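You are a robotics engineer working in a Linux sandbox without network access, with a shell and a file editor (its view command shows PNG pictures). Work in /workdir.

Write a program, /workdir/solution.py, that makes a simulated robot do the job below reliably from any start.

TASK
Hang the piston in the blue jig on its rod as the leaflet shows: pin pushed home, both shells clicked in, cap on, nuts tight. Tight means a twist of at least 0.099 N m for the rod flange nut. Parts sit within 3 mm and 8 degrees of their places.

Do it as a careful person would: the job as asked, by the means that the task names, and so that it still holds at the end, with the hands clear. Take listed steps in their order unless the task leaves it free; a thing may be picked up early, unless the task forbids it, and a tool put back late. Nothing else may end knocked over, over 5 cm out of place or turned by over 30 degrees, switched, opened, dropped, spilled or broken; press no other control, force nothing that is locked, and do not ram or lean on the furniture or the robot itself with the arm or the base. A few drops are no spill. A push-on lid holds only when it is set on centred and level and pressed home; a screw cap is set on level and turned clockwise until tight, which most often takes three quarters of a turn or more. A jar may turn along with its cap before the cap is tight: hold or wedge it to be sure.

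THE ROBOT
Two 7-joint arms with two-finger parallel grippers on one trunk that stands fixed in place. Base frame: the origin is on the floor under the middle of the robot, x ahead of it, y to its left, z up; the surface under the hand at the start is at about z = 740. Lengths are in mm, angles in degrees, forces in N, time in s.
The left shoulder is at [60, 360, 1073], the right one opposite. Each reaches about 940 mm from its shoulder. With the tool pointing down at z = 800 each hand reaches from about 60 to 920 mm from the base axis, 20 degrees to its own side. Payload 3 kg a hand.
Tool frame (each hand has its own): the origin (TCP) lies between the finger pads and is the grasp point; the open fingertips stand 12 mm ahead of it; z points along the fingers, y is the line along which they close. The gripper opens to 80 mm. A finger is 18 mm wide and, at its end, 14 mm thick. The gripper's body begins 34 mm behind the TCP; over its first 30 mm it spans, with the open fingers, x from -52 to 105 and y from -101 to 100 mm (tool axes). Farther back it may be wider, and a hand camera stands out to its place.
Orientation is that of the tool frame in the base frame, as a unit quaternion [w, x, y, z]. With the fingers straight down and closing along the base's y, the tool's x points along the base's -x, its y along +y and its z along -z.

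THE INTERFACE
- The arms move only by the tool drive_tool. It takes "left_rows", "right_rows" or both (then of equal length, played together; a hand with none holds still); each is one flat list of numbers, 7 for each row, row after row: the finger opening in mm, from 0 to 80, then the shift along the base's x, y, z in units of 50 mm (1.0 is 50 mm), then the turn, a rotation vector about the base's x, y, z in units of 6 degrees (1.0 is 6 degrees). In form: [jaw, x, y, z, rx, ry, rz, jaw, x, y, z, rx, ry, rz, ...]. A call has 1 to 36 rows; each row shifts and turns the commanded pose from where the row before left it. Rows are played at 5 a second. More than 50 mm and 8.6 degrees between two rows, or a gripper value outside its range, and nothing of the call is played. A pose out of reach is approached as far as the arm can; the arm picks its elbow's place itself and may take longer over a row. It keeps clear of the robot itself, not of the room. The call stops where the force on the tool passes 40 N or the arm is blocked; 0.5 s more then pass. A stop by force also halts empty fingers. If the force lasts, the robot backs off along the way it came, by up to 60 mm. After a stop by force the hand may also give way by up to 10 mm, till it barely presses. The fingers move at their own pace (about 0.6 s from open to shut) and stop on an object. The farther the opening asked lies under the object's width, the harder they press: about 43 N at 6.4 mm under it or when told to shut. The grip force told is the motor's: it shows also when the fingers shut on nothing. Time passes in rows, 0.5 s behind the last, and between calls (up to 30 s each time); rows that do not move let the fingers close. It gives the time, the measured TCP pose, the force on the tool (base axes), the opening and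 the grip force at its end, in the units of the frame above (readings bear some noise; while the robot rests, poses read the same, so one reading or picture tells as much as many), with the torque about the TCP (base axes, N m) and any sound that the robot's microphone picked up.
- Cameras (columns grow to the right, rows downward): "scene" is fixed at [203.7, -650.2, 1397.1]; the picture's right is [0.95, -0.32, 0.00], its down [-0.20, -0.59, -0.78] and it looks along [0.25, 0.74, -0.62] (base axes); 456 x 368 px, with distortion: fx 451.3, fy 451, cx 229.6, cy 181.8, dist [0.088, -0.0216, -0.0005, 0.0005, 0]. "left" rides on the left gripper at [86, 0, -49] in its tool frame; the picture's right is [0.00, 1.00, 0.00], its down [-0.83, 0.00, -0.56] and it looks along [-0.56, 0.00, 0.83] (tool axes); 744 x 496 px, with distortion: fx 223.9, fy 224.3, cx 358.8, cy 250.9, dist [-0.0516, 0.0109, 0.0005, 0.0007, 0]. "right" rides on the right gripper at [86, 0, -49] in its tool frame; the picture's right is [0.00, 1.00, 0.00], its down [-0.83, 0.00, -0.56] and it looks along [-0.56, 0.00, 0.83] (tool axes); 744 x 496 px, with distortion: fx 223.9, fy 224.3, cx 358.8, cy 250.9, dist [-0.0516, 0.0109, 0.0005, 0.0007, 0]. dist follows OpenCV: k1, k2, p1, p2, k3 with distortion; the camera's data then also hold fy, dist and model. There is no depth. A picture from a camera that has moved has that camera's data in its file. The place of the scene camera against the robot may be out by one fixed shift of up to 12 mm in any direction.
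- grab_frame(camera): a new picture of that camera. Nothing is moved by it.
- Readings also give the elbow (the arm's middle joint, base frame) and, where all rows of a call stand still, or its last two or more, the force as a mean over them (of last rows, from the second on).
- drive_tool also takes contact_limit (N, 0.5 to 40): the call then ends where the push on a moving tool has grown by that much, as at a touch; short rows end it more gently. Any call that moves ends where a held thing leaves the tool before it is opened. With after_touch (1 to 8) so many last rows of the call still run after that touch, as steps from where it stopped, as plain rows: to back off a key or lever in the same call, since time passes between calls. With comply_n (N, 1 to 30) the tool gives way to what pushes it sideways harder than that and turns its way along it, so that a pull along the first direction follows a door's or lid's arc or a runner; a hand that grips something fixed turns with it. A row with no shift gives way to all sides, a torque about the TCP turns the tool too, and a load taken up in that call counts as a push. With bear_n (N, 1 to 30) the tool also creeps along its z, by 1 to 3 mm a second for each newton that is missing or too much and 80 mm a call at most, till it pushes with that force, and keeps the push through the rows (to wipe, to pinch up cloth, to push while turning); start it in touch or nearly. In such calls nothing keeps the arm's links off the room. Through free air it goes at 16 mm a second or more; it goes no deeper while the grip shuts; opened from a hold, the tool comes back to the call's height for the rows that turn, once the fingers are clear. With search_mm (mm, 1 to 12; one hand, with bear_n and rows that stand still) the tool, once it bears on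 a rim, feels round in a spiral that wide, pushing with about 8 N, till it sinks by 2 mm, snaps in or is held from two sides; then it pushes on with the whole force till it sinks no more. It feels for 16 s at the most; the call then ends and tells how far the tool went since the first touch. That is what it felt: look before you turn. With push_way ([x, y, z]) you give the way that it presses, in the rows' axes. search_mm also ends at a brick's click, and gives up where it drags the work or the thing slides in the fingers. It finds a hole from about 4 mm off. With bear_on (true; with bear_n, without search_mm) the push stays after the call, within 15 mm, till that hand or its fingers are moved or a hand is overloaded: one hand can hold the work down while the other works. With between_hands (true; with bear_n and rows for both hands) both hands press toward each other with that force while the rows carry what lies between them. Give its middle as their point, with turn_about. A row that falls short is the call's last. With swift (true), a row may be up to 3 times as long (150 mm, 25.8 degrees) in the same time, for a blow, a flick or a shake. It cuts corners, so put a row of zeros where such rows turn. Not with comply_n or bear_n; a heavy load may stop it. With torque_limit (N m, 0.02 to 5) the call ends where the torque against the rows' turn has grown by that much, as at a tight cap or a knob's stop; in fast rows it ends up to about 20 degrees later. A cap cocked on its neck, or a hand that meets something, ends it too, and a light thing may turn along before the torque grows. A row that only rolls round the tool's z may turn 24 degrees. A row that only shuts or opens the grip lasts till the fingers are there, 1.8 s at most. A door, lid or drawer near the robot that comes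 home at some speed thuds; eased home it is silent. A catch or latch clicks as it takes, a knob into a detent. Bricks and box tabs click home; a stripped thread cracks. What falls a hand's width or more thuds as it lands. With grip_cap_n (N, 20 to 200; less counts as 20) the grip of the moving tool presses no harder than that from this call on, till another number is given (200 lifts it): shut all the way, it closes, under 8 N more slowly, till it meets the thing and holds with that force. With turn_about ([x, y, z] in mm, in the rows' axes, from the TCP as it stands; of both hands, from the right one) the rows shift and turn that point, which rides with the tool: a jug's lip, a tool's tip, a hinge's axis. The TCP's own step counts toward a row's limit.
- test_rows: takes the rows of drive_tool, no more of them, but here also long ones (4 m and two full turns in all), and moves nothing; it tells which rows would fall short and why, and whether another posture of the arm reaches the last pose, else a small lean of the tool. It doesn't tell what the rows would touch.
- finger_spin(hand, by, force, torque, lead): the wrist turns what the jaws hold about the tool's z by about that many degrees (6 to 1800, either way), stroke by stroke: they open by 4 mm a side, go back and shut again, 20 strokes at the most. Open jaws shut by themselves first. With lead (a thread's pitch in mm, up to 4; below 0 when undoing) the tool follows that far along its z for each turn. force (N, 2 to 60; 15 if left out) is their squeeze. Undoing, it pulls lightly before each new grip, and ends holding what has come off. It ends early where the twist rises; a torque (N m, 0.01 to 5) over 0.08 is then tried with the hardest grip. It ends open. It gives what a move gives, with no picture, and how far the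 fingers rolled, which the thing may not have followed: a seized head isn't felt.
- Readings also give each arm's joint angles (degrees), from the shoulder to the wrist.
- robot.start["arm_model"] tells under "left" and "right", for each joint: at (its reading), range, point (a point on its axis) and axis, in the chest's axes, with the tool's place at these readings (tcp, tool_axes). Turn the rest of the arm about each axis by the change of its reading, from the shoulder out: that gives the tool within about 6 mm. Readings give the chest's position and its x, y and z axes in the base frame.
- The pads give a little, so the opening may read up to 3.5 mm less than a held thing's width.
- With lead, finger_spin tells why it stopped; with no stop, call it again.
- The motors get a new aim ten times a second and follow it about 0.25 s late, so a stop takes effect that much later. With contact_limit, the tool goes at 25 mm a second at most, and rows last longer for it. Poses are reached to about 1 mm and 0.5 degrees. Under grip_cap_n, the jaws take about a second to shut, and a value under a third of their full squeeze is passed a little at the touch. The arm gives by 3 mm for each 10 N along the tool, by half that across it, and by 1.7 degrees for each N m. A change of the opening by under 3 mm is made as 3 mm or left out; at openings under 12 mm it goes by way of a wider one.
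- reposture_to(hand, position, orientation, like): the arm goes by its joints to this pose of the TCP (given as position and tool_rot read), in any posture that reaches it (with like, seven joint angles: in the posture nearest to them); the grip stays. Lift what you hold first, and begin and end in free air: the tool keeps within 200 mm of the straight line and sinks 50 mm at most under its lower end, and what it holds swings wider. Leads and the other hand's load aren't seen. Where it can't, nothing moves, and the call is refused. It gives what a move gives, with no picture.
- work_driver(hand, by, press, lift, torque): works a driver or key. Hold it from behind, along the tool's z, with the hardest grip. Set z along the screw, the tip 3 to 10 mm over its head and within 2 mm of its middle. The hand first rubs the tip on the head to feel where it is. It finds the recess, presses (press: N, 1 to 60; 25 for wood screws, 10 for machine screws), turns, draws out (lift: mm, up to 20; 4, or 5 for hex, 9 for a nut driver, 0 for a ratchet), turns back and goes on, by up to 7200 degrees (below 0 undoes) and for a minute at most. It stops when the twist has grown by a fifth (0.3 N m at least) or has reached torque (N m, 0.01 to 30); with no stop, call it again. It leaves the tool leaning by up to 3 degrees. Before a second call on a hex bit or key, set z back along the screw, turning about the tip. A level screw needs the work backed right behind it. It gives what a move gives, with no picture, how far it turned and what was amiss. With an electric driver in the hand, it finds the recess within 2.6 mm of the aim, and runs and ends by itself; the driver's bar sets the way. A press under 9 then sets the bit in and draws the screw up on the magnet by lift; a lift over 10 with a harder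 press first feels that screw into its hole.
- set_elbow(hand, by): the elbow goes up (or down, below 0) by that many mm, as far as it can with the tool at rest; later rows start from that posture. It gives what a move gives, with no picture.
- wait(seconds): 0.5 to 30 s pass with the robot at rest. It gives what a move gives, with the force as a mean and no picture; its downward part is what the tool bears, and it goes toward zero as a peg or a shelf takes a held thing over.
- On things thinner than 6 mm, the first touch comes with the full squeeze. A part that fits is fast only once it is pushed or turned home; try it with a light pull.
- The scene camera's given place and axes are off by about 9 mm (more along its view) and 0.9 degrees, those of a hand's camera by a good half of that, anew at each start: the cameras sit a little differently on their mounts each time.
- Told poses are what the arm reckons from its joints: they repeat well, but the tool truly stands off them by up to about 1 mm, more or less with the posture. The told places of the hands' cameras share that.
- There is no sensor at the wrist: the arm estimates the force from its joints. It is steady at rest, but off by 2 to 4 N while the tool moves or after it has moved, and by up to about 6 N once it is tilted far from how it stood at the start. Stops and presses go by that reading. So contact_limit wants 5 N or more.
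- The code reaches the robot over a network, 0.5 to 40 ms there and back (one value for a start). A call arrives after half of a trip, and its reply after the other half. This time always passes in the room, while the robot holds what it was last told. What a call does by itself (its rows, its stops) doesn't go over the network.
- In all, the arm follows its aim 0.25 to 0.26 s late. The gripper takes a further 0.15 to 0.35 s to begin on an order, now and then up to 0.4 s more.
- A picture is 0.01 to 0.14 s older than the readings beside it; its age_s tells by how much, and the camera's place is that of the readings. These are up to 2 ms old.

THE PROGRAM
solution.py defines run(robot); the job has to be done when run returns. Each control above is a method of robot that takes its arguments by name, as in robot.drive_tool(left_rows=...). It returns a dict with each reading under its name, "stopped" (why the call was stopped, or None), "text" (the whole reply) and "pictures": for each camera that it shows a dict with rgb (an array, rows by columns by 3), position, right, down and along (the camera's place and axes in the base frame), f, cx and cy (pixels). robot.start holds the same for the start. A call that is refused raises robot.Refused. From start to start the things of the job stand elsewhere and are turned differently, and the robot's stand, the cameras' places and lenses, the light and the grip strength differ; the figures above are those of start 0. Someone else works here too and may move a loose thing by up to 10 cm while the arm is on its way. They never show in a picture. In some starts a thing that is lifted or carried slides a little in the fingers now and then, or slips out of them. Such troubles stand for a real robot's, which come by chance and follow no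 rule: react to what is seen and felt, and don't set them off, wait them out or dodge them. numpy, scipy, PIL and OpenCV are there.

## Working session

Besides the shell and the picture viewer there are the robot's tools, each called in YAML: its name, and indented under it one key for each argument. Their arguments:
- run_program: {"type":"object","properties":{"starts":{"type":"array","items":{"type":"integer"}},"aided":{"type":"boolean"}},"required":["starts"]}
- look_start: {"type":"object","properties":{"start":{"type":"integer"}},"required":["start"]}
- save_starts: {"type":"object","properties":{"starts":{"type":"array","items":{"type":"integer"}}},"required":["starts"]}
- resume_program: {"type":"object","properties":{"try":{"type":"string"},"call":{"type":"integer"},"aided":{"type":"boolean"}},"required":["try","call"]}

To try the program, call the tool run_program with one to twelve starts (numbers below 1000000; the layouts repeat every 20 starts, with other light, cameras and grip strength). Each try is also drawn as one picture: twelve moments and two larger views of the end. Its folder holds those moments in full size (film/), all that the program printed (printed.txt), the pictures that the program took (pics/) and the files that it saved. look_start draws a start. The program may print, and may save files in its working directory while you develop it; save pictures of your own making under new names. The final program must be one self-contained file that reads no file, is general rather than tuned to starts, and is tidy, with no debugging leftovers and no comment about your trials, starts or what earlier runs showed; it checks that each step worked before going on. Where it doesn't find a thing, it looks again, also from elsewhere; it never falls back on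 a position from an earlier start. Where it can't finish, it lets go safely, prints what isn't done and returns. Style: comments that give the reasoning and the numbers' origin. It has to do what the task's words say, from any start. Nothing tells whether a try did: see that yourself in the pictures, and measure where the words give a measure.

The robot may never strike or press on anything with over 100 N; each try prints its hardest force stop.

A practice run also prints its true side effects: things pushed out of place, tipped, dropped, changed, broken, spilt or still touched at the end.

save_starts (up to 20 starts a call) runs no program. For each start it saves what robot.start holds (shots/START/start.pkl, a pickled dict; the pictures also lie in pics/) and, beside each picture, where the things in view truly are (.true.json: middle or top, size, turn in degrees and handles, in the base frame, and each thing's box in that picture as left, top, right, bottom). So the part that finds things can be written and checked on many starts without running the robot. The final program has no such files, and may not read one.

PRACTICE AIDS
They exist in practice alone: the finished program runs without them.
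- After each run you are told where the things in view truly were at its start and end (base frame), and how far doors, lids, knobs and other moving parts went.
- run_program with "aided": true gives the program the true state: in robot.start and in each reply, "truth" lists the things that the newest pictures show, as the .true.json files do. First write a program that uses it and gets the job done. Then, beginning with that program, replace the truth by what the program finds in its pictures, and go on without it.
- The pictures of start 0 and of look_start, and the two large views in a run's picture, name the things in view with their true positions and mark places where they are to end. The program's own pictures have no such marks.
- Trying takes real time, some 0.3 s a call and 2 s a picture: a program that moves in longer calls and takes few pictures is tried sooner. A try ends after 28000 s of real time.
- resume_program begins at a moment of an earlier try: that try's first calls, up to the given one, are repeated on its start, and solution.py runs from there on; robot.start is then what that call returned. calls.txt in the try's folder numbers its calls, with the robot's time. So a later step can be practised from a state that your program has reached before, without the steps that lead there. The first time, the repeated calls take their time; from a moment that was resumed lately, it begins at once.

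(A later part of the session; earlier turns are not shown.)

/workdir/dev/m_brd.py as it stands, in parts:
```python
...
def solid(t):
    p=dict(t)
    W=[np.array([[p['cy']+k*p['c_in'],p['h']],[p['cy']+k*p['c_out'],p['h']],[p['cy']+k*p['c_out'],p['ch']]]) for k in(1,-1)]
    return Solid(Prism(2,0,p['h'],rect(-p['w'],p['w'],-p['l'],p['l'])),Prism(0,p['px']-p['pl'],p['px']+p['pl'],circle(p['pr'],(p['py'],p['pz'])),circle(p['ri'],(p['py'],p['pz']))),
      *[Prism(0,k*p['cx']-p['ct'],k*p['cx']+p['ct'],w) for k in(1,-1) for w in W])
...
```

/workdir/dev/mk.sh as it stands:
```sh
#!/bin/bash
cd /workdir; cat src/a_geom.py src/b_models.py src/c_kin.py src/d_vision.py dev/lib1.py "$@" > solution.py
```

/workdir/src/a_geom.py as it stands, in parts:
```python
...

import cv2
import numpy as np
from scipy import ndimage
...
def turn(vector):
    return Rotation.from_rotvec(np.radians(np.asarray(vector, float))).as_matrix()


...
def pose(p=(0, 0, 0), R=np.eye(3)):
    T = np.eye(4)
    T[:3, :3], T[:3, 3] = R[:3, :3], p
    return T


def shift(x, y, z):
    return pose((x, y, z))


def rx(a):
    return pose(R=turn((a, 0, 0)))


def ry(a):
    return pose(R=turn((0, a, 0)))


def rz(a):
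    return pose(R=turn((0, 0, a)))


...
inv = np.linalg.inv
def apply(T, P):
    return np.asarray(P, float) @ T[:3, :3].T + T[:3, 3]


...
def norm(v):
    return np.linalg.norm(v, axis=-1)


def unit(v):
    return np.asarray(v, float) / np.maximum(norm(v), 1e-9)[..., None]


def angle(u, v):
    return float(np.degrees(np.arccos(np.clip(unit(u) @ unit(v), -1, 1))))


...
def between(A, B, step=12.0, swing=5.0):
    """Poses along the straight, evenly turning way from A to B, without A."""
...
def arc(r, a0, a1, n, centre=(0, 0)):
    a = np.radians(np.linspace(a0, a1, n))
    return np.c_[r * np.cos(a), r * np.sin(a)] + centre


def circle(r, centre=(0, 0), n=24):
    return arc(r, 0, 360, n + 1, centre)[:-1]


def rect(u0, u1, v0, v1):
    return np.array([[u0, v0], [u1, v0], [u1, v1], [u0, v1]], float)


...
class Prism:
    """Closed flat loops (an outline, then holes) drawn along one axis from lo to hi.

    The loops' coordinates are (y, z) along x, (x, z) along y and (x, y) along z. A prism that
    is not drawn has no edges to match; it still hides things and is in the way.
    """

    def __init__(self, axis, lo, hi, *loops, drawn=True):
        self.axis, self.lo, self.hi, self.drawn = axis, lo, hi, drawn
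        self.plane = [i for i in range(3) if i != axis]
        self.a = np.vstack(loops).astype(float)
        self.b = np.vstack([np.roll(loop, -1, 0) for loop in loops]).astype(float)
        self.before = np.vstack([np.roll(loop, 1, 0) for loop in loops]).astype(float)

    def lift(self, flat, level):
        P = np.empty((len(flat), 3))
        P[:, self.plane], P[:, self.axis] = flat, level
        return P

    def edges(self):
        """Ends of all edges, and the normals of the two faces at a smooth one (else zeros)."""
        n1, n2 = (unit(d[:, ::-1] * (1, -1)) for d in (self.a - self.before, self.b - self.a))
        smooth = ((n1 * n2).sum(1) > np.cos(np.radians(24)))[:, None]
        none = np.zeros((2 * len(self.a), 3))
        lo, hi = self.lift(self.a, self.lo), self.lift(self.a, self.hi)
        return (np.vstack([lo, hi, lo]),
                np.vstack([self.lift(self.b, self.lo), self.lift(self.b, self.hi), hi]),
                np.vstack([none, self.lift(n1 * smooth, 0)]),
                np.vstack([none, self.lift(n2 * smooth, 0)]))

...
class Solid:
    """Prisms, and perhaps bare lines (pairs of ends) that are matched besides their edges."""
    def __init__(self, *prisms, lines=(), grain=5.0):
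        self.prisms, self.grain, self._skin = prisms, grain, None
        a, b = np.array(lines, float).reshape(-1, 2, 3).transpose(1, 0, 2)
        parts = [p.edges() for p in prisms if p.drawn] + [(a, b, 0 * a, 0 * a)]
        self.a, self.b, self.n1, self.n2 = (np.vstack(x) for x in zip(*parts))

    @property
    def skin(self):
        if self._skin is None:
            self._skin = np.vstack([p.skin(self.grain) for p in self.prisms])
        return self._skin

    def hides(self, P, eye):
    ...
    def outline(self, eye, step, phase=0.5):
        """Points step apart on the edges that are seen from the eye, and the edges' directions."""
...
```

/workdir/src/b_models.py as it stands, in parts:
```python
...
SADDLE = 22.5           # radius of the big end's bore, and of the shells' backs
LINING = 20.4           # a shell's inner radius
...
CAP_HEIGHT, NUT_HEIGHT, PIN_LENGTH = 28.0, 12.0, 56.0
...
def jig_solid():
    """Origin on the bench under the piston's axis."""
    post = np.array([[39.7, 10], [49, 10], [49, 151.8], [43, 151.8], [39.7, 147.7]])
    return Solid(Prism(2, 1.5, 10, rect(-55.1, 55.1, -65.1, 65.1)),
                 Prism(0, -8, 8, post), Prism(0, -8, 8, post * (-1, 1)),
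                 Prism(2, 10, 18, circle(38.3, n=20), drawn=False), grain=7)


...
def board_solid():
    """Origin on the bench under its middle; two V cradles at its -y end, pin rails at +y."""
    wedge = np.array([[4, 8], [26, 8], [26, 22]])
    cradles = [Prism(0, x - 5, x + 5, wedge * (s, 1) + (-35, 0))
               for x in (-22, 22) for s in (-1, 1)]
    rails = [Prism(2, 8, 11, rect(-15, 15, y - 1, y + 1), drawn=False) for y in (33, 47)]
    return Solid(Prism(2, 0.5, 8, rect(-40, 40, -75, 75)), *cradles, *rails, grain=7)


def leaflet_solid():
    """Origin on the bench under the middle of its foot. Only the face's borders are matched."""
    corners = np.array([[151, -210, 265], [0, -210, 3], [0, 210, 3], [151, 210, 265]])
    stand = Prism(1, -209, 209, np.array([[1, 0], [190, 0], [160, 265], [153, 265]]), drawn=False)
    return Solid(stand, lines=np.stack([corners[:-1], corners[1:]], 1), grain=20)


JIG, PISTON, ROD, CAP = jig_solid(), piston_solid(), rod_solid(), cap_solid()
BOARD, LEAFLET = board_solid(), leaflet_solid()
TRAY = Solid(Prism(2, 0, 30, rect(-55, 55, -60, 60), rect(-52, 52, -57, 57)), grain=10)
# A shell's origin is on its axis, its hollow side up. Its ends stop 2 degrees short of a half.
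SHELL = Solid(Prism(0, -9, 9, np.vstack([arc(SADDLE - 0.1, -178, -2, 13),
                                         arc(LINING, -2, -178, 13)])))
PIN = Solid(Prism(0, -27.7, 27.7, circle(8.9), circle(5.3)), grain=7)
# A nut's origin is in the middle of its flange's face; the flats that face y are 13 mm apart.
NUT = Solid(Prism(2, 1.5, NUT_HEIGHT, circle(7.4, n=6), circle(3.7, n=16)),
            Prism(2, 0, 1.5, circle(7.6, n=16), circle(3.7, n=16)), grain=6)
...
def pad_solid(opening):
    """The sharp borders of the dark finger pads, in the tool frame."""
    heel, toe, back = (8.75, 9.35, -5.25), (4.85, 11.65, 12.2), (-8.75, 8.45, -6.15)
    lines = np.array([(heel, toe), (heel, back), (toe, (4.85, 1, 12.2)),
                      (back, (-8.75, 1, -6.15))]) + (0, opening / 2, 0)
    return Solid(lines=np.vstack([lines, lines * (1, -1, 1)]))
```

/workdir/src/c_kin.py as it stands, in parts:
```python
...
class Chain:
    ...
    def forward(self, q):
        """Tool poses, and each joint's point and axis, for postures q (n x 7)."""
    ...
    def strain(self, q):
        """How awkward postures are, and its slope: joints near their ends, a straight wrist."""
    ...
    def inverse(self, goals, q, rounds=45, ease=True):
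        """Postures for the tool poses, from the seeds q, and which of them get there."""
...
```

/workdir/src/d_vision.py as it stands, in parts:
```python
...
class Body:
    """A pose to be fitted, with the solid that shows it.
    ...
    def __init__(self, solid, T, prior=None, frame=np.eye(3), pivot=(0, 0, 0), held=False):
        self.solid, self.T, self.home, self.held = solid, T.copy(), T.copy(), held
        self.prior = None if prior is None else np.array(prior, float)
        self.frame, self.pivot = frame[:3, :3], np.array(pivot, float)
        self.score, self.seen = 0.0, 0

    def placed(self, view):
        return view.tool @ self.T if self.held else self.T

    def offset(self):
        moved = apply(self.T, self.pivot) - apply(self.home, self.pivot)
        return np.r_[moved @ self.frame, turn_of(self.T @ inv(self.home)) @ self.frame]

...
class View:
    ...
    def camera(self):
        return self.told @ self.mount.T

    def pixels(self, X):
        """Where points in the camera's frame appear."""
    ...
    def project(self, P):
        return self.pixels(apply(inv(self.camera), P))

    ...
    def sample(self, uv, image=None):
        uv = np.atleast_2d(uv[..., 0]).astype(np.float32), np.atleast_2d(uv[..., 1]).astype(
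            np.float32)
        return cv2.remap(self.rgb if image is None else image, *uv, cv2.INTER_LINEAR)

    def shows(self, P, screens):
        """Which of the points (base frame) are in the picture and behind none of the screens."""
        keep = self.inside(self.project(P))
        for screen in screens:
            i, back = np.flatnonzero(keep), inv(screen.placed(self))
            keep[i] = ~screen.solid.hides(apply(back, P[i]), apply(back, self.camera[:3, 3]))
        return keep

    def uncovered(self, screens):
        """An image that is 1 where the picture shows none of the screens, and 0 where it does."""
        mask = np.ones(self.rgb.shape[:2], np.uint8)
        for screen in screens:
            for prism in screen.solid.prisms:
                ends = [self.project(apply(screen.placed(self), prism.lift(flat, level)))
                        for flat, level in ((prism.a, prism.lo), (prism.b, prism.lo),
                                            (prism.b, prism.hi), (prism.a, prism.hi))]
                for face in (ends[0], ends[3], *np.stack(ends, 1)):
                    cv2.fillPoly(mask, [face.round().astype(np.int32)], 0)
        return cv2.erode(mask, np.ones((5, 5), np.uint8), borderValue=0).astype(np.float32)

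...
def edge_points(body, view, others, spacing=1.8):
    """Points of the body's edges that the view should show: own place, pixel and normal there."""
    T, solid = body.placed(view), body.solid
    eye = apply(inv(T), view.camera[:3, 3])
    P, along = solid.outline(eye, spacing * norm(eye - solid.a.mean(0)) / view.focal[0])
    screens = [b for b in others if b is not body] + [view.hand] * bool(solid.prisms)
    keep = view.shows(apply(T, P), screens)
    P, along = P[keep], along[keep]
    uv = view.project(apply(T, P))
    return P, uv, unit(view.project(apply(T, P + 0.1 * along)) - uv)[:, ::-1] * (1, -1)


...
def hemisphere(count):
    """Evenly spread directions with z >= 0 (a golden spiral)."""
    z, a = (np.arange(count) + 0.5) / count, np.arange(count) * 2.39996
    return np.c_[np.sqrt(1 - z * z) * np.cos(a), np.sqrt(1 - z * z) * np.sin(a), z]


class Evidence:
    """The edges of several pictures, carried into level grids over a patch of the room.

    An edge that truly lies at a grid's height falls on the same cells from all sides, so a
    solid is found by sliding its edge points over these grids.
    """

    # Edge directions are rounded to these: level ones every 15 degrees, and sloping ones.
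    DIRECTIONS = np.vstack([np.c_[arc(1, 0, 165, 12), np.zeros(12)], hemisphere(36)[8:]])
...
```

View /workdir/dev/v.png

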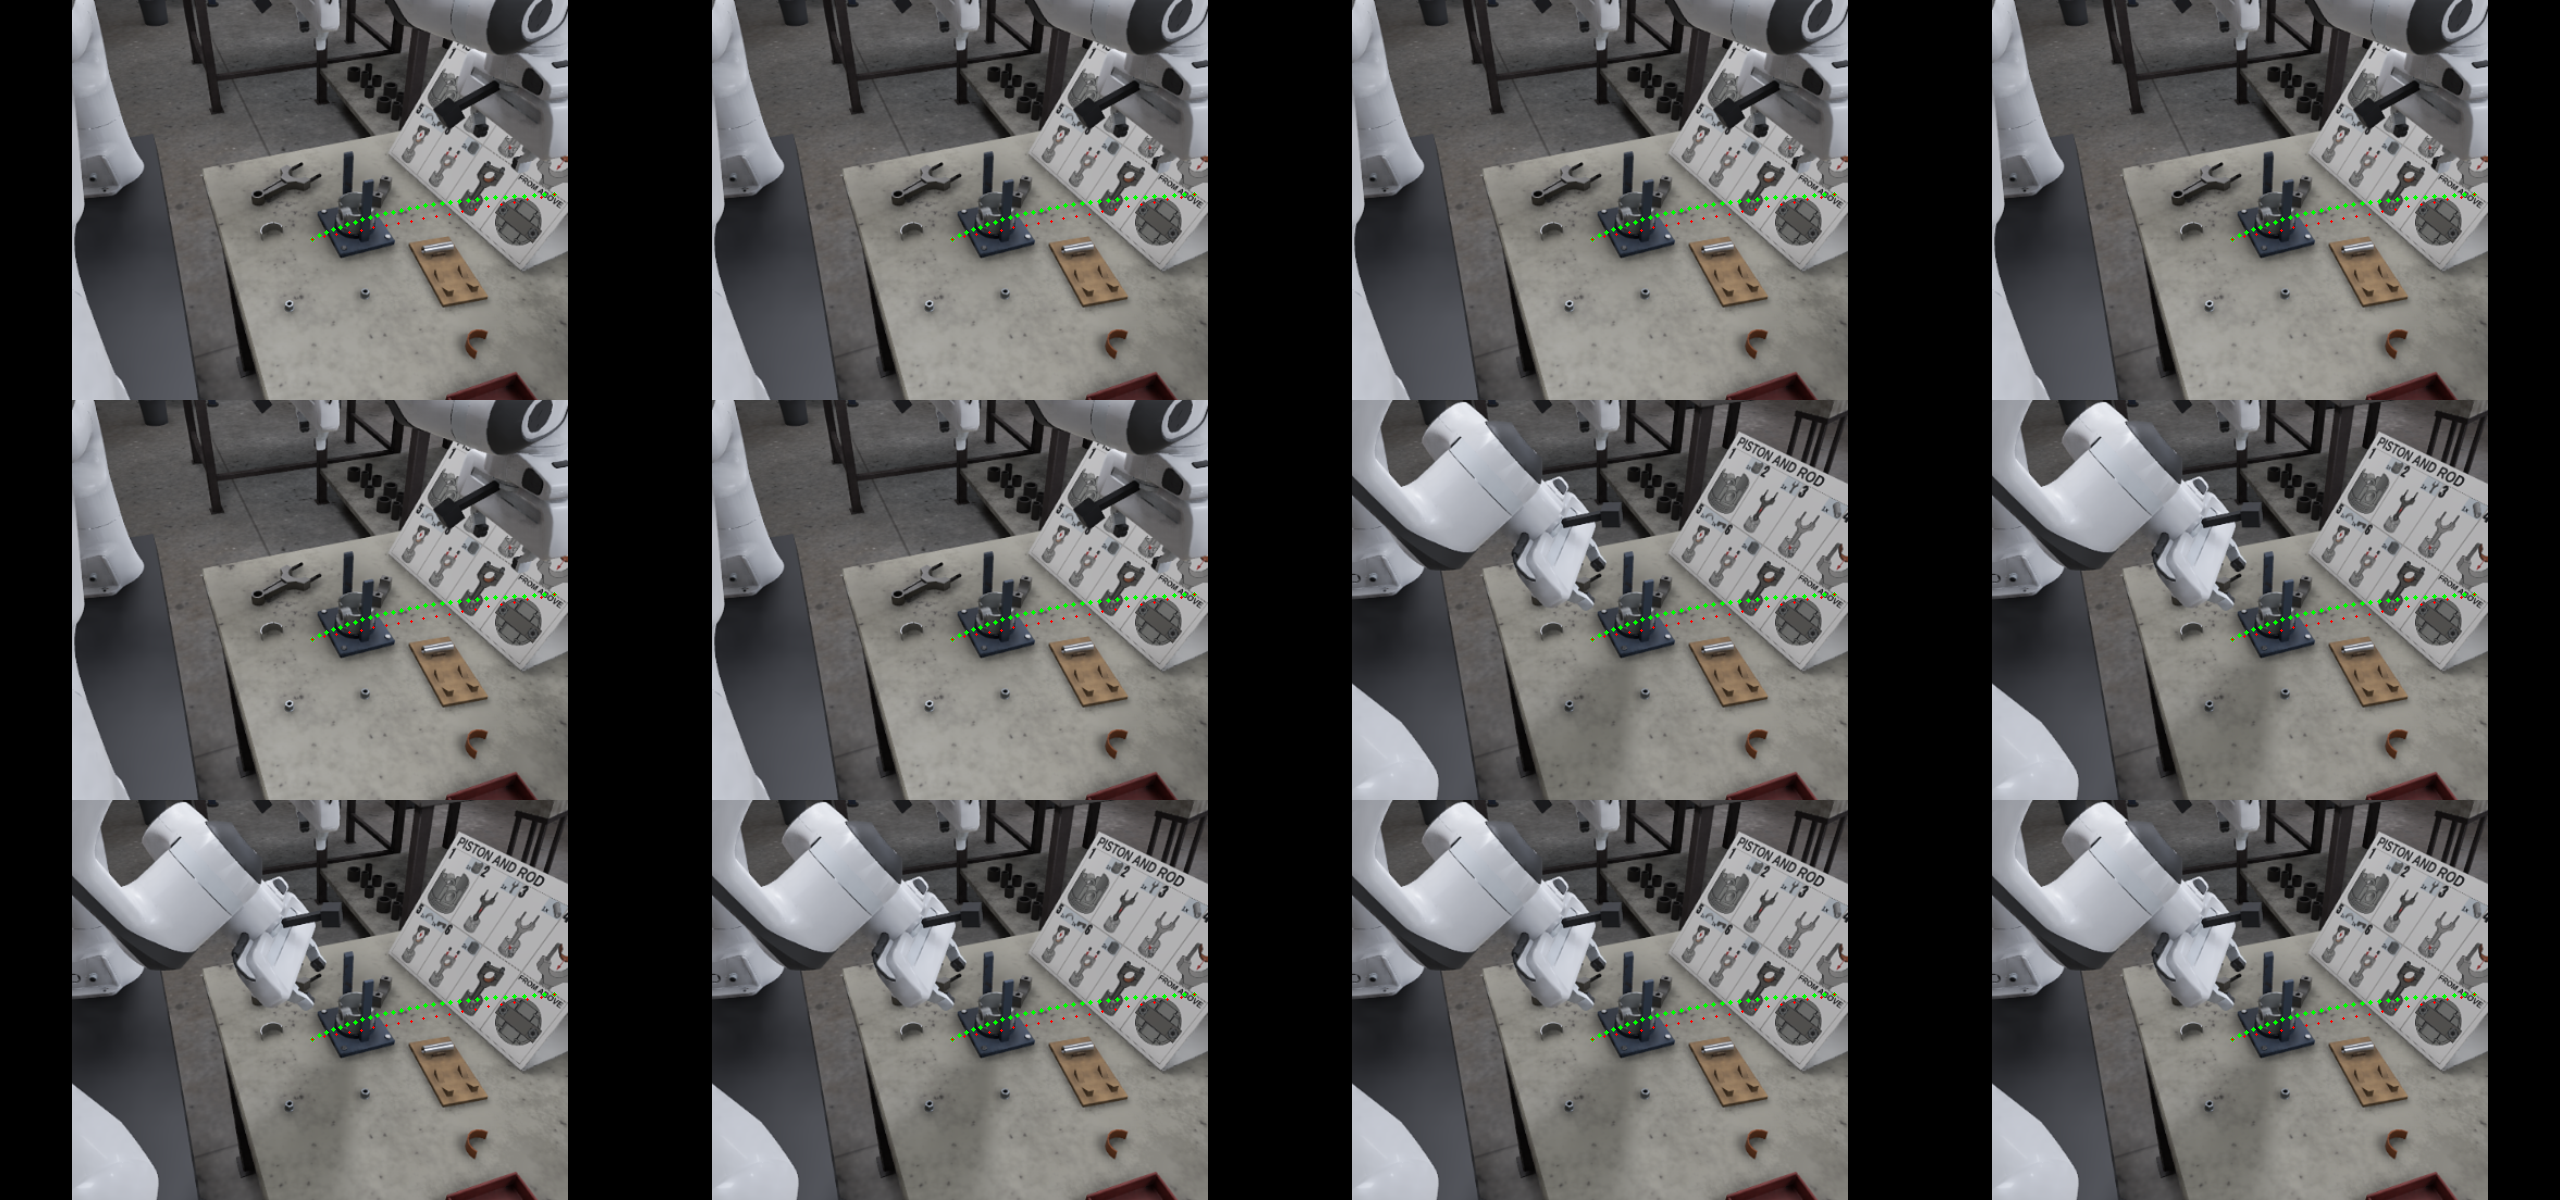

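```bash
cd /workdir && python3 - <<'E'
s=open('src/a_geom.py').read()
s=s.replace('''    is not drawn has no edges to match; it still hides things and is in the way.
    """

    def __init__(self, axis, lo, hi, *loops, drawn=True):
        self.axis, self.lo, self.hi, self.drawn = axis, lo, hi, drawn
''','''    is not drawn has no edges to match; it still hides things and is in the way. A floor is one
    on which parts may lie.
    """

    def __init__(self, axis, lo, hi, *loops, drawn=True, floor=False):
        self.axis, self.lo, self.hi, self.loops = axis, lo, hi, loops
        self.drawn, self.floor = drawn, floor
''')
s=s.replace('''    def edges(self):
        """Ends of all''','''    def moved(self, d):
        return Prism(self.axis, self.lo + d[self.axis], self.hi + d[self.axis],
                     *[loop + d[self.plane] for loop in self.loops], drawn=self.drawn)

    def faces(self):
        """The corners of the two end faces, and of all the side faces."""
        lo, hi = (self.lift(self.a, level) for level in (self.lo, self.hi))
        sides = np.stack([lo, self.lift(self.b, self.lo), self.lift(self.b, self.hi), hi], 1)
        return np.stack([lo, hi])[:, :len(self.loops[0])], sides

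    def edges(self):
        """Ends of all''')
s=s.replace('''        self.prisms, self.grain, self._skin = prisms, grain, None
        a, b = np.array(lines, float).reshape(-1, 2, 3).transpose(1, 0, 2)
        parts = [p.edges() for p in prisms if p.drawn] + [(a, b, 0 * a, 0 * a)]
        self.a, self.b, self.n1, self.n2 = (np.vstack(x) for x in zip(*parts))

    @property
    def skin(self):
        if self._skin is None:
            self._skin = np.vstack([p.skin(self.grain) for p in self.prisms])
        return self._skin
''','''        self.prisms, self.grain = prisms, grain
        self.lines = np.array(lines, float).reshape(-1, 2, 3)
        a, b = self.lines.transpose(1, 0, 2)
        parts = [p.edges() for p in prisms if p.drawn] + [(a, b, 0 * a, 0 * a)]
        self.a, self.b, self.n1, self.n2 = (np.vstack(x) for x in zip(*parts))

    @cached_property
    def skin(self):
        return np.vstack([p.skin(self.grain) for p in self.prisms])

    @cached_property
    def middle(self):
        return (self.a.min(0) + self.a.max(0)) / 2

    def joined(self, other, d=(0, 0, 0)):
        """This solid with another one, whose origin comes to lie at d."""
        d = np.array(d, float)
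        return Solid(*self.prisms, *[p.moved(d) for p in other.prisms], grain=self.grain,
                     lines=np.vstack([self.lines, other.lines + d]))

    def grounded(self, T):
        """The pose with T's turn in which the solid stands on z = 0, its middle over the origin."""
        x, y, _ = apply(T, self.middle)
        return shift(-x, -y, -apply(T, self.skin)[:, 2].min()) @ T
''')
s=s.replace('''import cv2
import numpy''','''from collections import namedtuple
from functools import cached_property

import cv2
import numpy''')
open('src/a_geom.py','w').write(s)

s=open('src/b_models.py').read()
s=s.replace('''    return Solid(Prism(2, 1.5, 10, rect(-55.1, 55.1, -65.1, 65.1)),
                 Prism(0, -8, 8, post), Prism(0, -8, 8, post * (-1, 1)),
                 Prism(2, 10, 18, circle(38.3, n=20), drawn=False), grain=7)''','''    bolts = [Prism(2, 10, 13, circle(5, (x, y), 8), drawn=False)
             for x in (-45, 45) for y in (-55, 55)]
    return Solid(Prism(2, 1.5, 10, rect(-55.1, 55.1, -65.1, 65.1), floor=True),
                 Prism(0, -8, 8, post), Prism(0, -8, 8, post * (-1, 1)),
                 Prism(2, 10, 18, circle(38.3, n=20), drawn=False), *bolts, grain=7)''')
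s=s.replace("Prism(2, 0.5, 8, rect(-40, 40, -75, 75)), *cradles, *rails, grain=7)","Prism(2, 0.5, 8, rect(-40, 40, -75, 75), floor=True), *cradles, *rails, grain=7)")
s=s.replace('''    rails = [Prism(2, 8, 11, rect(-15, 15, y - 1, y + 1), drawn=False) for y in (33, 47)]''','''    rails = [Prism(2, 8, 11, rect(-15, 15, y - 1, y + 1), drawn=False, floor=True)
             for y in (33, 47)]''')
s=s.replace('''    """Origin on the bench under the middle of its foot. Only the face's borders are matched."""
    corners = np.array([[151, -210, 265], [0, -210, 3], [0, 210, 3], [151, 210, 265]])
    stand = Prism(1, -209, 209, np.array([[1, 0], [190, 0], [160, 265], [153, 265]]), drawn=False)
    return Solid(stand, lines=np.stack([corners[:-1], corners[1:]], 1), grain=20)
''','''    """Origin on the bench under its foot. Its rim and the frame printed in it are matched."""
    rim = np.array([[151, -210, 265], [0, -210, 3], [0, 210, 3], [151, 210, 265]])
    printed = np.array([[139, -203, 244], [3.5, -203, 9], [3.5, 203, 9], [139, 203, 244]])
    stand = Prism(1, -209, 209, np.array([[1, 0], [190, 0], [160, 265], [153, 265]]), drawn=False)
    return Solid(stand, grain=20,
                 lines=np.vstack([np.stack([c[:-1], c[1:]], 1) for c in (rim, printed)]))


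def shell_solid(side):
    """Origin on its axis, hollow side up (side 1) or down. Its ends stop 2 degrees short."""
    wall = np.vstack([arc(SADDLE - 0.1, -178, -2, 13), arc(LINING, -2, -178, 13)])
    return Solid(Prism(0, -9, 9, wall * side))
''')
s=s.replace('''BOARD, LEAFLET = board_solid(), leaflet_solid()''','''BOARD, LEAFLET, SHELL = board_solid(), leaflet_solid(), shell_solid(1)
PIN_ON_BOARD = shift(0, 40, 17)''')
s=s.replace('''# A shell's origin is on its axis, its hollow side up. Its ends stop 2 degrees short of a half.
SHELL = Solid(Prism(0, -9, 9, np.vstack([arc(SADDLE - 0.1, -178, -2, 13),
                                         arc(LINING, -2, -178, 13)])))
''','''# The next work place along the bench, seen from the jig: another leaflet and another jig.
NEIGHBOUR = Solid(Prism(2, 0, 270, rect(200, 420, -800, -405), drawn=False),
                  Prism(2, 0, 140, rect(-100, 200, -700, -530), drawn=False), grain=30)
''')
open('src/b_models.py','w').write(s)

s=open('src/d_vision.py').read()
s=s.replace('''    def offset(self):
        moved''','''    def again(self, prior=None):
        """A copy to be fitted anew from where this one has got to."""
        prior = self.prior if prior is None else prior
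        return Body(self.solid, self.T, prior, self.frame, self.pivot, self.held)

    def offset(self):
        moved''')
s=s.replace('''        self.frame, self.pivot = frame[:3, :3], np.array(pivot, float)
''','''        self.frame, self.pivot = frame[:3, :3], np.array(pivot, float)
''')
a=s.index("        for screen in screens:\n            for prism in screen.solid.prisms:"); b=s.index("        return cv2.erode")
s=s[:a]+'''        share = np.arange(4)[:, None] / 4      # the lens bends long edges, so they are cut up
        for screen in screens:
            to_camera = inv(self.camera) @ screen.placed(self)
            for faces in (f for p in screen.solid.prisms if not p.floor for f in p.faces()):
                X = apply(to_camera, faces)
                X = X[X[..., 2].min(1) > 5, :, None]
                for face in self.pixels(X + share * (np.roll(X, -1, 1) - X)):
                    cv2.fillPoly(mask, [face.reshape(-1, 2).round().astype(np.int32)], 0)
'''+s[b:]
a=s.index("class Evidence:")
s=s[:a]+'''class Search:
    """Looks for one solid in a patch of the room (centre, half sizes in x and y).

    The pictures' edges are carried into level grids. An edge that truly lies at a grid's height
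    falls on the same cells from all sides, so the solid is found by sliding its edge points
    over these grids.
    """

    # Edge directions are rounded to these: level ones every 15 degrees, and sloping ones.
    DIRECTIONS = np.vstack([np.c_[arc(1, 0, 165, 12), np.zeros(12)], hemisphere(36)[8:]])

    def __init__(self, solid, views, centre, half, cell, screens=()):
        self.solid, self.views, self.cell, self.layers, self.tensors = solid, views, cell, {}, {}
        self.shape = (2 * np.array(half) / cell).astype(int) + 1
        self.grid = np.stack([*np.indices(self.shape) * cell, np.zeros(self.shape)], -1)
        self.grid += np.asarray(centre, float) - (*half, 0)
        self.margin = int(norm(solid.a - solid.middle).max() / cell) + 2
        self.images = []
        for view in views:
            # Edges are widened to half a cell, or they would fall between the cells.
            blur = 0.45 * cell * view.focal[0] / norm(view.camera[:3, 3] - centre)
            clear = view.uncovered([*screens, view.hand])
            edges = cv2.GaussianBlur(view.edges * clear[..., None], (0, 0), blur)
            self.images.append(np.dstack([edges, clear]))

    def tensor(self, level):
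        """Q for each cell, such that d Q d says how well an edge along d is seen there."""
        if level not in self.tensors:
            total, count = 0, 0
            for view, image in zip(self.views, self.images):
                X = apply(inv(view.camera) @ shift(0, 0, level * self.cell), self.grid)
                X = X.astype(np.float32)
                c, s, clear = np.moveaxis(view.sample(view.pixels(X), image), -1, 0)
                x, y = (X[..., k] / np.maximum(X[..., 2], 1) for k in (0, 1))
                # Near pictures count more: they show finer detail.
                weight = (X[..., 2] > 20) / (1 + (X * X).sum(-1) / 350 ** 2)
                c, s = (k * weight / np.sqrt(1 + x * x + y * y) for k in (c, s))
                xz, yz, zz = c * x + s * y, s * x - c * y, c * (y * y - x * x) - 2 * s * x * y
                R = view.camera[:3, :3].astype(np.float32)
                total += np.stack([-c, -s, xz, -s, c, yz, xz, yz, zz], -1) @ np.kron(R, R).T
                count += weight * clear
            # A place that hardly any picture shows gets little evidence.
            self.tensors[level] = total / (count + 0.1 * len(self.views))[..., None]
        return self.tensors[level]

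    def layer(self, level, k):
        if (level, k) not in self.layers:
            d = self.DIRECTIONS[k]
            seen = self.tensor(level) @ np.outer(d, d).ravel().astype(np.float32)
            self.layers[level, k] = np.pad(seen, self.margin)
        return self.layers[level, k]

    def places(self, rest, yaws, count=3, lifts=(0,), points=70):
        """The best (strength, pose) with the solid lying as in `rest`, or `lifts` cells higher."""
        rest = shift(*-apply(rest, self.solid.middle)[:2], 0) @ rest
        # The template holds what is seen from above and from four sides, 30 degrees off.
        eyes = apply(inv(rest), np.vstack([[0, 0, 400], np.c_[circle(200, n=4), [350] * 4]]))
        step = 10 * len(self.solid.outline(eyes[1], 2.0)[0]) / points
        P, along = map(np.vstack, zip(*[self.solid.outline(eye, step, (k + 0.5) / 5)
                                        for k, eye in enumerate(eyes)]))
        best, which = np.full(self.shape, -99, np.float32), np.zeros(self.shape, int)
        poses, (w, h) = [], self.shape
        for yaw in yaws:
            T = rz(yaw) @ rest
            cells = np.round(apply(T, P) / self.cell).astype(int) + (self.margin, self.margin, 0)
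            kinds = np.abs(along @ T[:3, :3].T @ self.DIRECTIONS.T).argmax(1)
            for lift in lifts:
                score = np.zeros(self.shape, np.float32)
                for (i, j, level), k in zip(cells.tolist(), kinds.tolist()):
                    score += self.layer(level + lift, k)[i:i + w, j:j + h]
                np.putmask(which, score > best, len(poses))
                np.maximum(best, score, out=best)
                poses.append(shift(0, 0, lift * self.cell) @ T)
        peaks = np.argwhere(best == ndimage.maximum_filter(best, 7))
        peaks = peaks[np.argsort(-best[tuple(peaks.T)])[:count]]
        return [(float(best[i, j]) / len(P), pose(self.grid[i, j]) @ poses[which[i, j]])
                for i, j in peaks]


def mount_from_pads(view):
    """The camera's shift on its mount (up to 20 mm) under which the finger pads lie on edges."""
    to_camera = inv(view.told) @ view.tool
    P, along = pad_solid(view.opening).outline(inv(to_camera)[:3, 3], 2.0)
    X = apply(to_camera, P)
    tx, ty = unit(view.pixels(apply(to_camera, P + 0.1 * along)) - view.pixels(X)).T
    wanted = np.c_[ty * ty - tx * tx, -2 * tx * ty]
    edges = cv2.GaussianBlur(view.edges, (0, 0), 0.8)
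    across = np.arange(-16, 17)
    shifts = np.stack(np.meshgrid(across, across, np.arange(-20, 21, 1.5)), -1).reshape(-1, 3)
    merit = (view.sample(view.pixels(X - shifts[:, None]), edges) * wanted).sum((1, 2))
    return pose(shifts[merit.argmax()])


def warmth(shell, views, screens):
    """How much redder than blue a shell's faces look: copper 0.25 to 0.4, silver under 0.1."""
    wall = np.vstack([arc(r, -160, -20, 9) for r in (SADDLE, LINING)])
    P = apply(shell.T, np.c_[np.zeros(len(wall)), wall])
    seen = [v.sample(v.project(P))[0][v.shows(P, [shell, v.hand, *screens])] for v in views]
    rgb = np.vstack(seen)
    return float(np.median((rgb[:, 0] - rgb[:, 2]) / (rgb.sum(1) + 20))) if len(rgb) else 0.0
'''
s=s.replace('''        uv = np.atleast_2d(uv[..., 0]).astype(np.float32), np.atleast_2d(uv[..., 1]).astype(
            np.float32)
        return cv2.remap(self.rgb if image is None else image, *uv, cv2.INTER_LINEAR)''','''        u, v = (np.atleast_2d(uv[..., k]).astype(np.float32) for k in (0, 1))
        return cv2.remap(self.rgb if image is None else image, u, v, cv2.INTER_LINEAR)''')
s=s.replace("spacing * norm(eye - solid.a.mean(0)) / view.focal[0]","spacing * norm(eye - solid.middle) / view.focal[0]")
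open('src/d_vision.py','w').write(s)

s=open('src/c_kin.py').read()
s+='''
    def reach(self, goals):
        """The easiest posture for each tool pose, and its strain (inf where none gets there)."""
        # The elbow upright or swung either way, and the last joint in either half of its range.
        seeds = np.array([[j1, 10, j3, 120, j5, 50, j7] for j7 in (-130, 30)
                          for j1, j3, j5 in ((15, 0, 0), (50, -40, 50), (-20, 50, -50))], float)
        q, there = self.inverse(np.repeat(goals, len(seeds), 0), np.tile(seeds, (len(goals), 1)))
        cost = np.where(there, self.strain(q)[0], np.inf)
        best = np.arange(len(goals)) * len(seeds) + cost.reshape(-1, len(seeds)).argmin(1)
        return q[best], cost[best]

    def balls(self, q):
        """Centres and radii of balls that cover the forearm and the wrist."""
        T, points, axes = self.forward(q)
        elbow, wrist, tcp, back = points[:, 3], points[:, 4], T[:, :3, 3], -T[:, :3, 2]
        centres = [wrist + s * (elbow - wrist) for s in (0, 0.2, 0.4, 0.7, 1)]
        centres += [wrist + d * axes[:, 5] for d in (-70, 70)]
        centres += [tcp + d * back for d in (125, 170, 215)]
        return np.stack(centres, 1), np.array([62] * 5 + [55] * 2 + [52] * 3)


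# ---------------------------------------------------------------------------------------------
# Room for the hand
# ---------------------------------------------------------------------------------------------

# The half of the hand at y >= 0 as boxes in the tool frame: a finger in three pieces (y from its
# pad), the gripper's body, the box on its back and the camera on its stalk.
HAND_LO = np.array([[-9, 0, -6], [-9.5, 6, -15], [-10.5, 9, -34],
                    [-25, 0, -100], [-52, 0, -80], [25, 0, -70]])
HAND_HI = np.array([[9, 14.4, 12.2], [9.5, 21, -6], [10.5, 26, -15],
                    [25, 104, -34], [-25, 18, -42], [107, 25, -35]])
IS_FINGER = np.array([1, 1, 1, 0, 0, 0])
SPARE = 4.5 * (1 - IS_FINGER)       # the body is measured less well than the fingers
FAR = 40.0                          # clearances are not told apart beyond this


class Room:
    """What is in the way at one moment: a cloud of points, and all that is under a floor."""

    def __init__(self, floor, bodies=()):
        self.floor = floor
        self.points = np.vstack([apply(b.T, b.solid.skin) for b in bodies] + [[0, 0, -1000]])
        self.tree = cKDTree(self.points)

    def for_hand(self, tools, shut, opened, swept=0.0):
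        """Clearance of the hand at each pose, with the fingers anywhere between two openings,
        and with the last `swept` mm of its way along its z."""
        lo, hi = (np.tile(corner, (len(tools), 1, 1)) for corner in (HAND_LO, HAND_HI))
        lo[..., 1] += np.outer(np.broadcast_to(shut, len(tools)) / 2, IS_FINGER)
        hi[..., 1] += np.outer(np.broadcast_to(opened, len(tools)) / 2, IS_FINGER)
        lo[..., 2] -= swept
        up = tools[:, None, 2, :3].copy()
        up[..., 1] = -np.abs(up[..., 1])
        lowest = tools[:, None, 2, 3] + np.minimum(up * lo, up * hi).sum(2)
        clear = np.minimum((lowest - self.floor - SPARE).min(1), FAR)
        for i in np.flatnonzero(clear > 0):
            centre = apply(tools[i], (10, 0, -50 - swept / 2))
            near = self.tree.query_ball_point(centre, 125 + FAR + swept / 2)
            if near:
                P = (self.points[near] - tools[i, :3, 3]) @ tools[i, :3, :3]
                P[:, 1] = np.abs(P[:, 1])
                out = np.maximum(np.maximum(lo[i, :, None] - P, P - hi[i, :, None]), 0)
                clear[i] = min(clear[i], (np.sqrt((out * out).sum(2).min(1)) - SPARE).min())
        return clear

    def for_balls(self, centres, radii=0.0):
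        """Clearance of each set of balls (or points)."""
        distance = self.tree.query(centres, distance_upper_bound=FAR + np.max(radii))[0]
        return np.minimum((np.minimum(distance, centres[..., 2] - self.floor) - radii).min(-1), FAR)
'''
open('src/c_kin.py','w').write(s)
E
cat > src/e_kinds.py <<'E'


# ---------------------------------------------------------------------------------------------
# How the parts can lie and be held
# ---------------------------------------------------------------------------------------------

TIGHTEST = 0.8          # least clearance of a finger: the arm is only good to about that
STAND_OFF = 45.0        # the hand comes in and goes out along its z over this distance
LET_GO = 8.0            # the jaws open by this much to let go
DOWN = ry(180)          # the tool pointing down, its camera toward the robot
BARE_BENCH = Room(0.0)

# How far a fit may move a part that lies flat, one that may roll, and one that leans on something.
FLAT, ROLLING = (4, 4, 0.7, 0.3, 0.3, 10), (4, 4, 0.7, 15, 0.5, 10)
LEANING = (5, 5, 5, 15, 15, 15)

# A grip: the tool's pose in the part's frame. Only a final one can bring the part to its place.
Grip = namedtuple("Grip", "T width cost final")
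# A way of lying, with the turns off it from which the part still falls into it, and their costs.
Rest = namedtuple("Rest", "T prior drops", defaults=(FLAT, ()))
# For each way of lying, the moves still needed and the tool poses and widths that come next.
Route = namedtuple("Route", "moves tools widths")


def grips(point, axis, leans, depth, width, cost=0.0, final=False):
    """Grips that close along one axis of the part, with the camera on either side.

    The point lies `depth` ahead of the TCP. At a lean of 180 the tool comes from the part's +z
    (from its -y when it closes along z).
    """
    across = {"x": rz(90), "y": np.eye(4), "z": rx(90)}[axis]
    return [Grip(shift(*point) @ across @ ry(lean) @ shift(0, 0, -depth) @ rz(side),
                 width, cost, final) for lean in leans for side in (0, 180)]


def off_bench(tools, width, opening):
    return BARE_BENCH.for_hand(tools, width, opening) >= TIGHTEST


class Kind:
    """A sort of part. Its twins are the turns that leave it as it was."""

    def __init__(self, solid, twins, all_grips, rests, slack, yaw_range=360, sure=0.33):
        self.solid, self.twins, self.slack = solid, np.array(twins), slack
        self.yaw_range, self.sure = yaw_range, sure
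        # Leave out the grips in which the part itself would reach the gripper's body.
        usable = [g for g in all_grips if apply(inv(g.T), solid.skin)[:, 2].min() > -30]
        self.width, self.cost, self.final = (np.array(x) for x in list(zip(*usable))[1:])
        self.grips = self.twins[None] @ np.array([g.T for g in usable])[:, None]
        self.widths = np.repeat(self.width[:, None], len(twins), 1)
        self.rests = [rest._replace(
            T=solid.grounded(rest.T),
            drops=[(solid.grounded(off @ rest.T), cost)
                   for off, cost in [(np.eye(4), 0.0), *rest.drops]]) for rest in rests]
        # Which grips take the part out of each way of lying, and which leave it there.
        self.takes = [self.possible(rest.T, slack) for rest in self.rests]
        self.leaves = np.array([
            np.min([np.where(self.possible(T, LET_GO).any(1), cost, np.inf)
                    for T, cost in rest.drops], 0) for rest in self.rests])

    def possible(self, T, slack):
        widths = self.widths.ravel()
        clear = off_bench((T @ self.grips).reshape(-1, 4, 4), widths, widths + slack)
        return clear.reshape(self.widths.shape)

    def ahead(self, moves):
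        """For each grip, the cost of putting the part down from it and going on from there."""
        return (10 * (1 + moves[:, None]) + self.leaves).min(0)

    def route(self, finals=None, home=None):
        """The way to the fitted place (`finals`: what each grip costs there), or else to a way
        of lying (`home`: its index, and the tool poses and width that need room there)."""
        moves, tools, widths = np.full(len(self.rests), np.inf), {}, {}
        for _ in self.rests:
            after = self.ahead(moves) if finals is None else np.minimum(self.ahead(moves), finals)
            for r, takes in enumerate(self.takes):
                cost = np.where(takes, (after + self.cost)[:, None], np.inf).ravel()
                best = [i for i in np.argsort(cost)[:8] if cost[i] < cost.min() + 3]
                moves[r] = cost.min() // 10 + 1 if best else np.inf
                tools[r], widths[r] = self.grips.reshape(-1, 4, 4)[best], self.widths.ravel()[best]
            if home:
                r, tools[r], width = home
                moves[r], widths[r] = 0, np.full(len(tools[r]), width)
        return Route(moves, tools, widths)

    @cached_property
    def tilts(self):
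        """Poses for all the ways it may lean, about 16 degrees apart; twins are left out."""
        ups = []
        for up in np.vstack([hemisphere(80), -hemisphere(80)]):
            if not ups or (self.twins[:, :3, :3] @ up @ np.transpose(ups)).max() < 0.98:
                ups.append(up)
        return [self.solid.grounded(pose(R=turn(unit(np.cross(up, (0, 0, 1)))
                                                * angle(up, (0, 0, 1))))) for up in ups]


def either_way(turn_about, degrees, cost):
    return [(turn_about(degrees), cost), (turn_about(-degrees), cost)]


HALF_TURN = [np.eye(4), rz(180)]

# The rod is held across its shank. A lean of 122 puts the tool 32 degrees off upright while the
# rod lies, and still keeps the camera over the bench when it stands.
ROD_KIND = Kind(ROD, HALF_TURN, [
    *grips((0, 0, 57), "y", [122], 6, 22.8, final=True),
    *grips((0, 0, 57), "y", [112, 130], 7, 22.8, 0.5, final=True),
    *grips((0, 0, 62), "y", [65, 90], 5, 23.3),
], [Rest(ry(90))], slack=18)

# The pin is held by its last 9 mm, so that most of it can enter the piston.
PIN_KIND = Kind(PIN, [flip @ rx(a) for flip in HALF_TURN for a in range(0, 360, 30)], [
    *grips((-30, 0, 8), "y", [153], 0, 18, final=True),
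    *grips((-29, 0, 8), "y", [160], 0, 18, 0.5, final=True),
    *grips((-20, 0, 0), "y", [90, 110, 135], 8, 18),
    *grips((0, 0, 0), "y", [180], 6, 18),
], [Rest(np.eye(4)), Rest(ry(90))], slack=24, yaw_range=180, sure=0.2)

# A shell can only be fitted while held by the edges of one end, and these are only free when it
# lies on its back. From its edge it is tipped over, held across its ends; the camera's stalk
# keeps that turn 16 degrees short, and it falls the rest. It settles rolled by 11 degrees.
SHELL_OVERLAP = 5.5
SHELL_KIND = Kind(SHELL, HALF_TURN, [
    *grips((0, 21.4, -0.8), "x", [180], 12.2 - SHELL_OVERLAP, 18, final=True),
    *grips((0, 21.4, -0.8), "x", [169, 191], 12.2 - SHELL_OVERLAP, 18, 0.5, final=True),
    *grips((-13, 0, -1), "y", [138], 0, 45),
    *grips((-10, 0, -3), "y", [90], 0, 45),
    *grips((0, 0, -3), "y", [180], 7, 45),
    *grips((0, 0, -21.4), "x", [0, 45], 6, 18, 0.5),
    *[g._replace(T=rx(a) @ g.T) for a in (-50, 0, 50)
      for g in grips((-3, 0, -21.4), "z", [90], 7, 4, 1.0)],
], [Rest(ry(90)),
    Rest(rx(11), ROLLING, [*[(off @ rx(-11), cost) for off, cost in either_way(ry, 16, 0.5)],
                           *[(off @ rx(-11), cost) for off, cost in either_way(rx, 105, 3)]]),
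    Rest(rx(180))], slack=13)

# The cap is held at one lug, the pads a little toward the side they come from. It is turned over
# in two quarter turns, standing on its end in between.
CAP_KIND = Kind(CAP, HALF_TURN, [
    *[g for lean in range(0, 360, 6)
      for g in grips((0, 30, 14 - 3 * np.cos(np.radians(lean))), "x", [lean], 4, 22,
                     final=abs(lean - 180) <= 48)],
    *grips((0, 31, 14), "z", range(0, 360, 15), 8, CAP_HEIGHT, 0.5),
], [Rest(rx(180)), Rest(rx(90)), Rest(np.eye(4)), Rest(ry(90))], slack=14)
BORE_UP = 0

# A nut that lies on its side or on its head is tipped by 62 degrees, past its balance at 52.
NUT_KIND = Kind(NUT, [rz(a) for a in range(0, 360, 30)], [
    *grips((0, 0, 6), "y", [180], 9.2, 13.5, final=True),
    *grips((0, 0, 6), "y", [0, 90], 9.2, 13.5),
    *grips((0, 0, 6), "y", [42, 132], 11.5, 13.5),
], [Rest(np.eye(4), FLAT, either_way(ry, 28, 0.5)), Rest(ry(90), FLAT, either_way(ry, 28, 0.5)),
    Rest(rx(180))], slack=16)
E
cat > dev/t_kind.py <<'E'
import time; t=time.time()
from common import *
print(time.time()-t)
for n in('ROD','PIN','SHELL','CAP','NUT'):
    k=globals()[n+'_KIND']; r=k.route(np.where(k.final,0,np.inf))
    print(n,k.grips.shape,'moves',r.moves,'takes',[int(t.any(1).sum()) for t in k.takes],'leaves',np.isfinite(k.leaves).sum(1),'next',[len(r.tools[i]) for i in r.tools],len(k.tilts))
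k=CAP_KIND; print(k.route(home=(0,np.eye(4)[None],18)).moves)
for k in (SHELL_KIND,NUT_KIND,PIN_KIND):
  print(np.array([t.any(1) for t in k.takes]).astype(int)); print(k.leaves)
E
python3 dev/t_kind.py
```

```text
0.6073532104492188
ROD (2, 2, 4, 4) moves [inf] takes [2] leaves [2] next [0] 78
PIN (12, 24, 4, 4) moves [1. 1.] takes [5, 7] leaves [5 7] next [6, 8] 8
SHELL (22, 2, 4, 4) moves [3. 1. 3.] takes [9, 8, 3] leaves [ 9 12  3] next [1, 8, 2] 78
CAP (104, 2, 4, 4) moves [3. 1. 1. 3.] takes [20, 70, 20, 16] leaves [20 70 20 16] next [8, 8, 8, 6] 78
NUT (10, 12, 4, 4) moves [ 1.  3. inf] takes [2, 3, 2] leaves [4 6 2] next [8, 1, 0] 22
[0. 2. 4. 4.]
[[0 0 0 0 0 0 1 0 1 1 0 0 0 0 0 0 1 1 1 1 1 1]
 [1 1 1 1 1 1 0 0 0 0 1 1 0 0 0 0 0 0 0 0 0 0]
 [0 0 0 0 0 0 0 0 0 0 0 0 1 1 1 0 0 0 0 0 0 0]]
[[inf inf inf inf inf inf 0.  inf 0.  0.  inf inf inf inf inf inf 0.  0.  0.  0.  0.  0. ]
 [0.  0.  0.  0.  0.  0.  0.5 0.5 inf inf 0.  0.  inf inf 3.  3.  inf inf inf inf inf inf]
 [inf inf inf inf inf inf inf inf inf inf inf inf 0.  0.  0.  inf inf inf inf inf inf inf]]
[[1 1 0 0 0 0 0 0 0 0]
 [0 0 0 0 1 1 0 0 1 0]
 [0 0 1 1 0 0 0 0 0 0]]
[[0.  0.  inf inf inf inf inf inf 0.5 0.5]
 [inf inf inf inf 0.  0.  0.5 0.5 0.  0.5]
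 [inf inf 0.  0.  inf inf inf inf inf inf]]
[[0 1 1 1 0 0 0 0 0 0 1 1]
 [1 0 1 0 1 1 1 1 1 0 0 0]]
[[inf  0.  0.  0. inf inf inf inf inf inf  0.  0.]
 [ 0. inf  0. inf  0.  0.  0.  0.  0. inf inf inf]]
```

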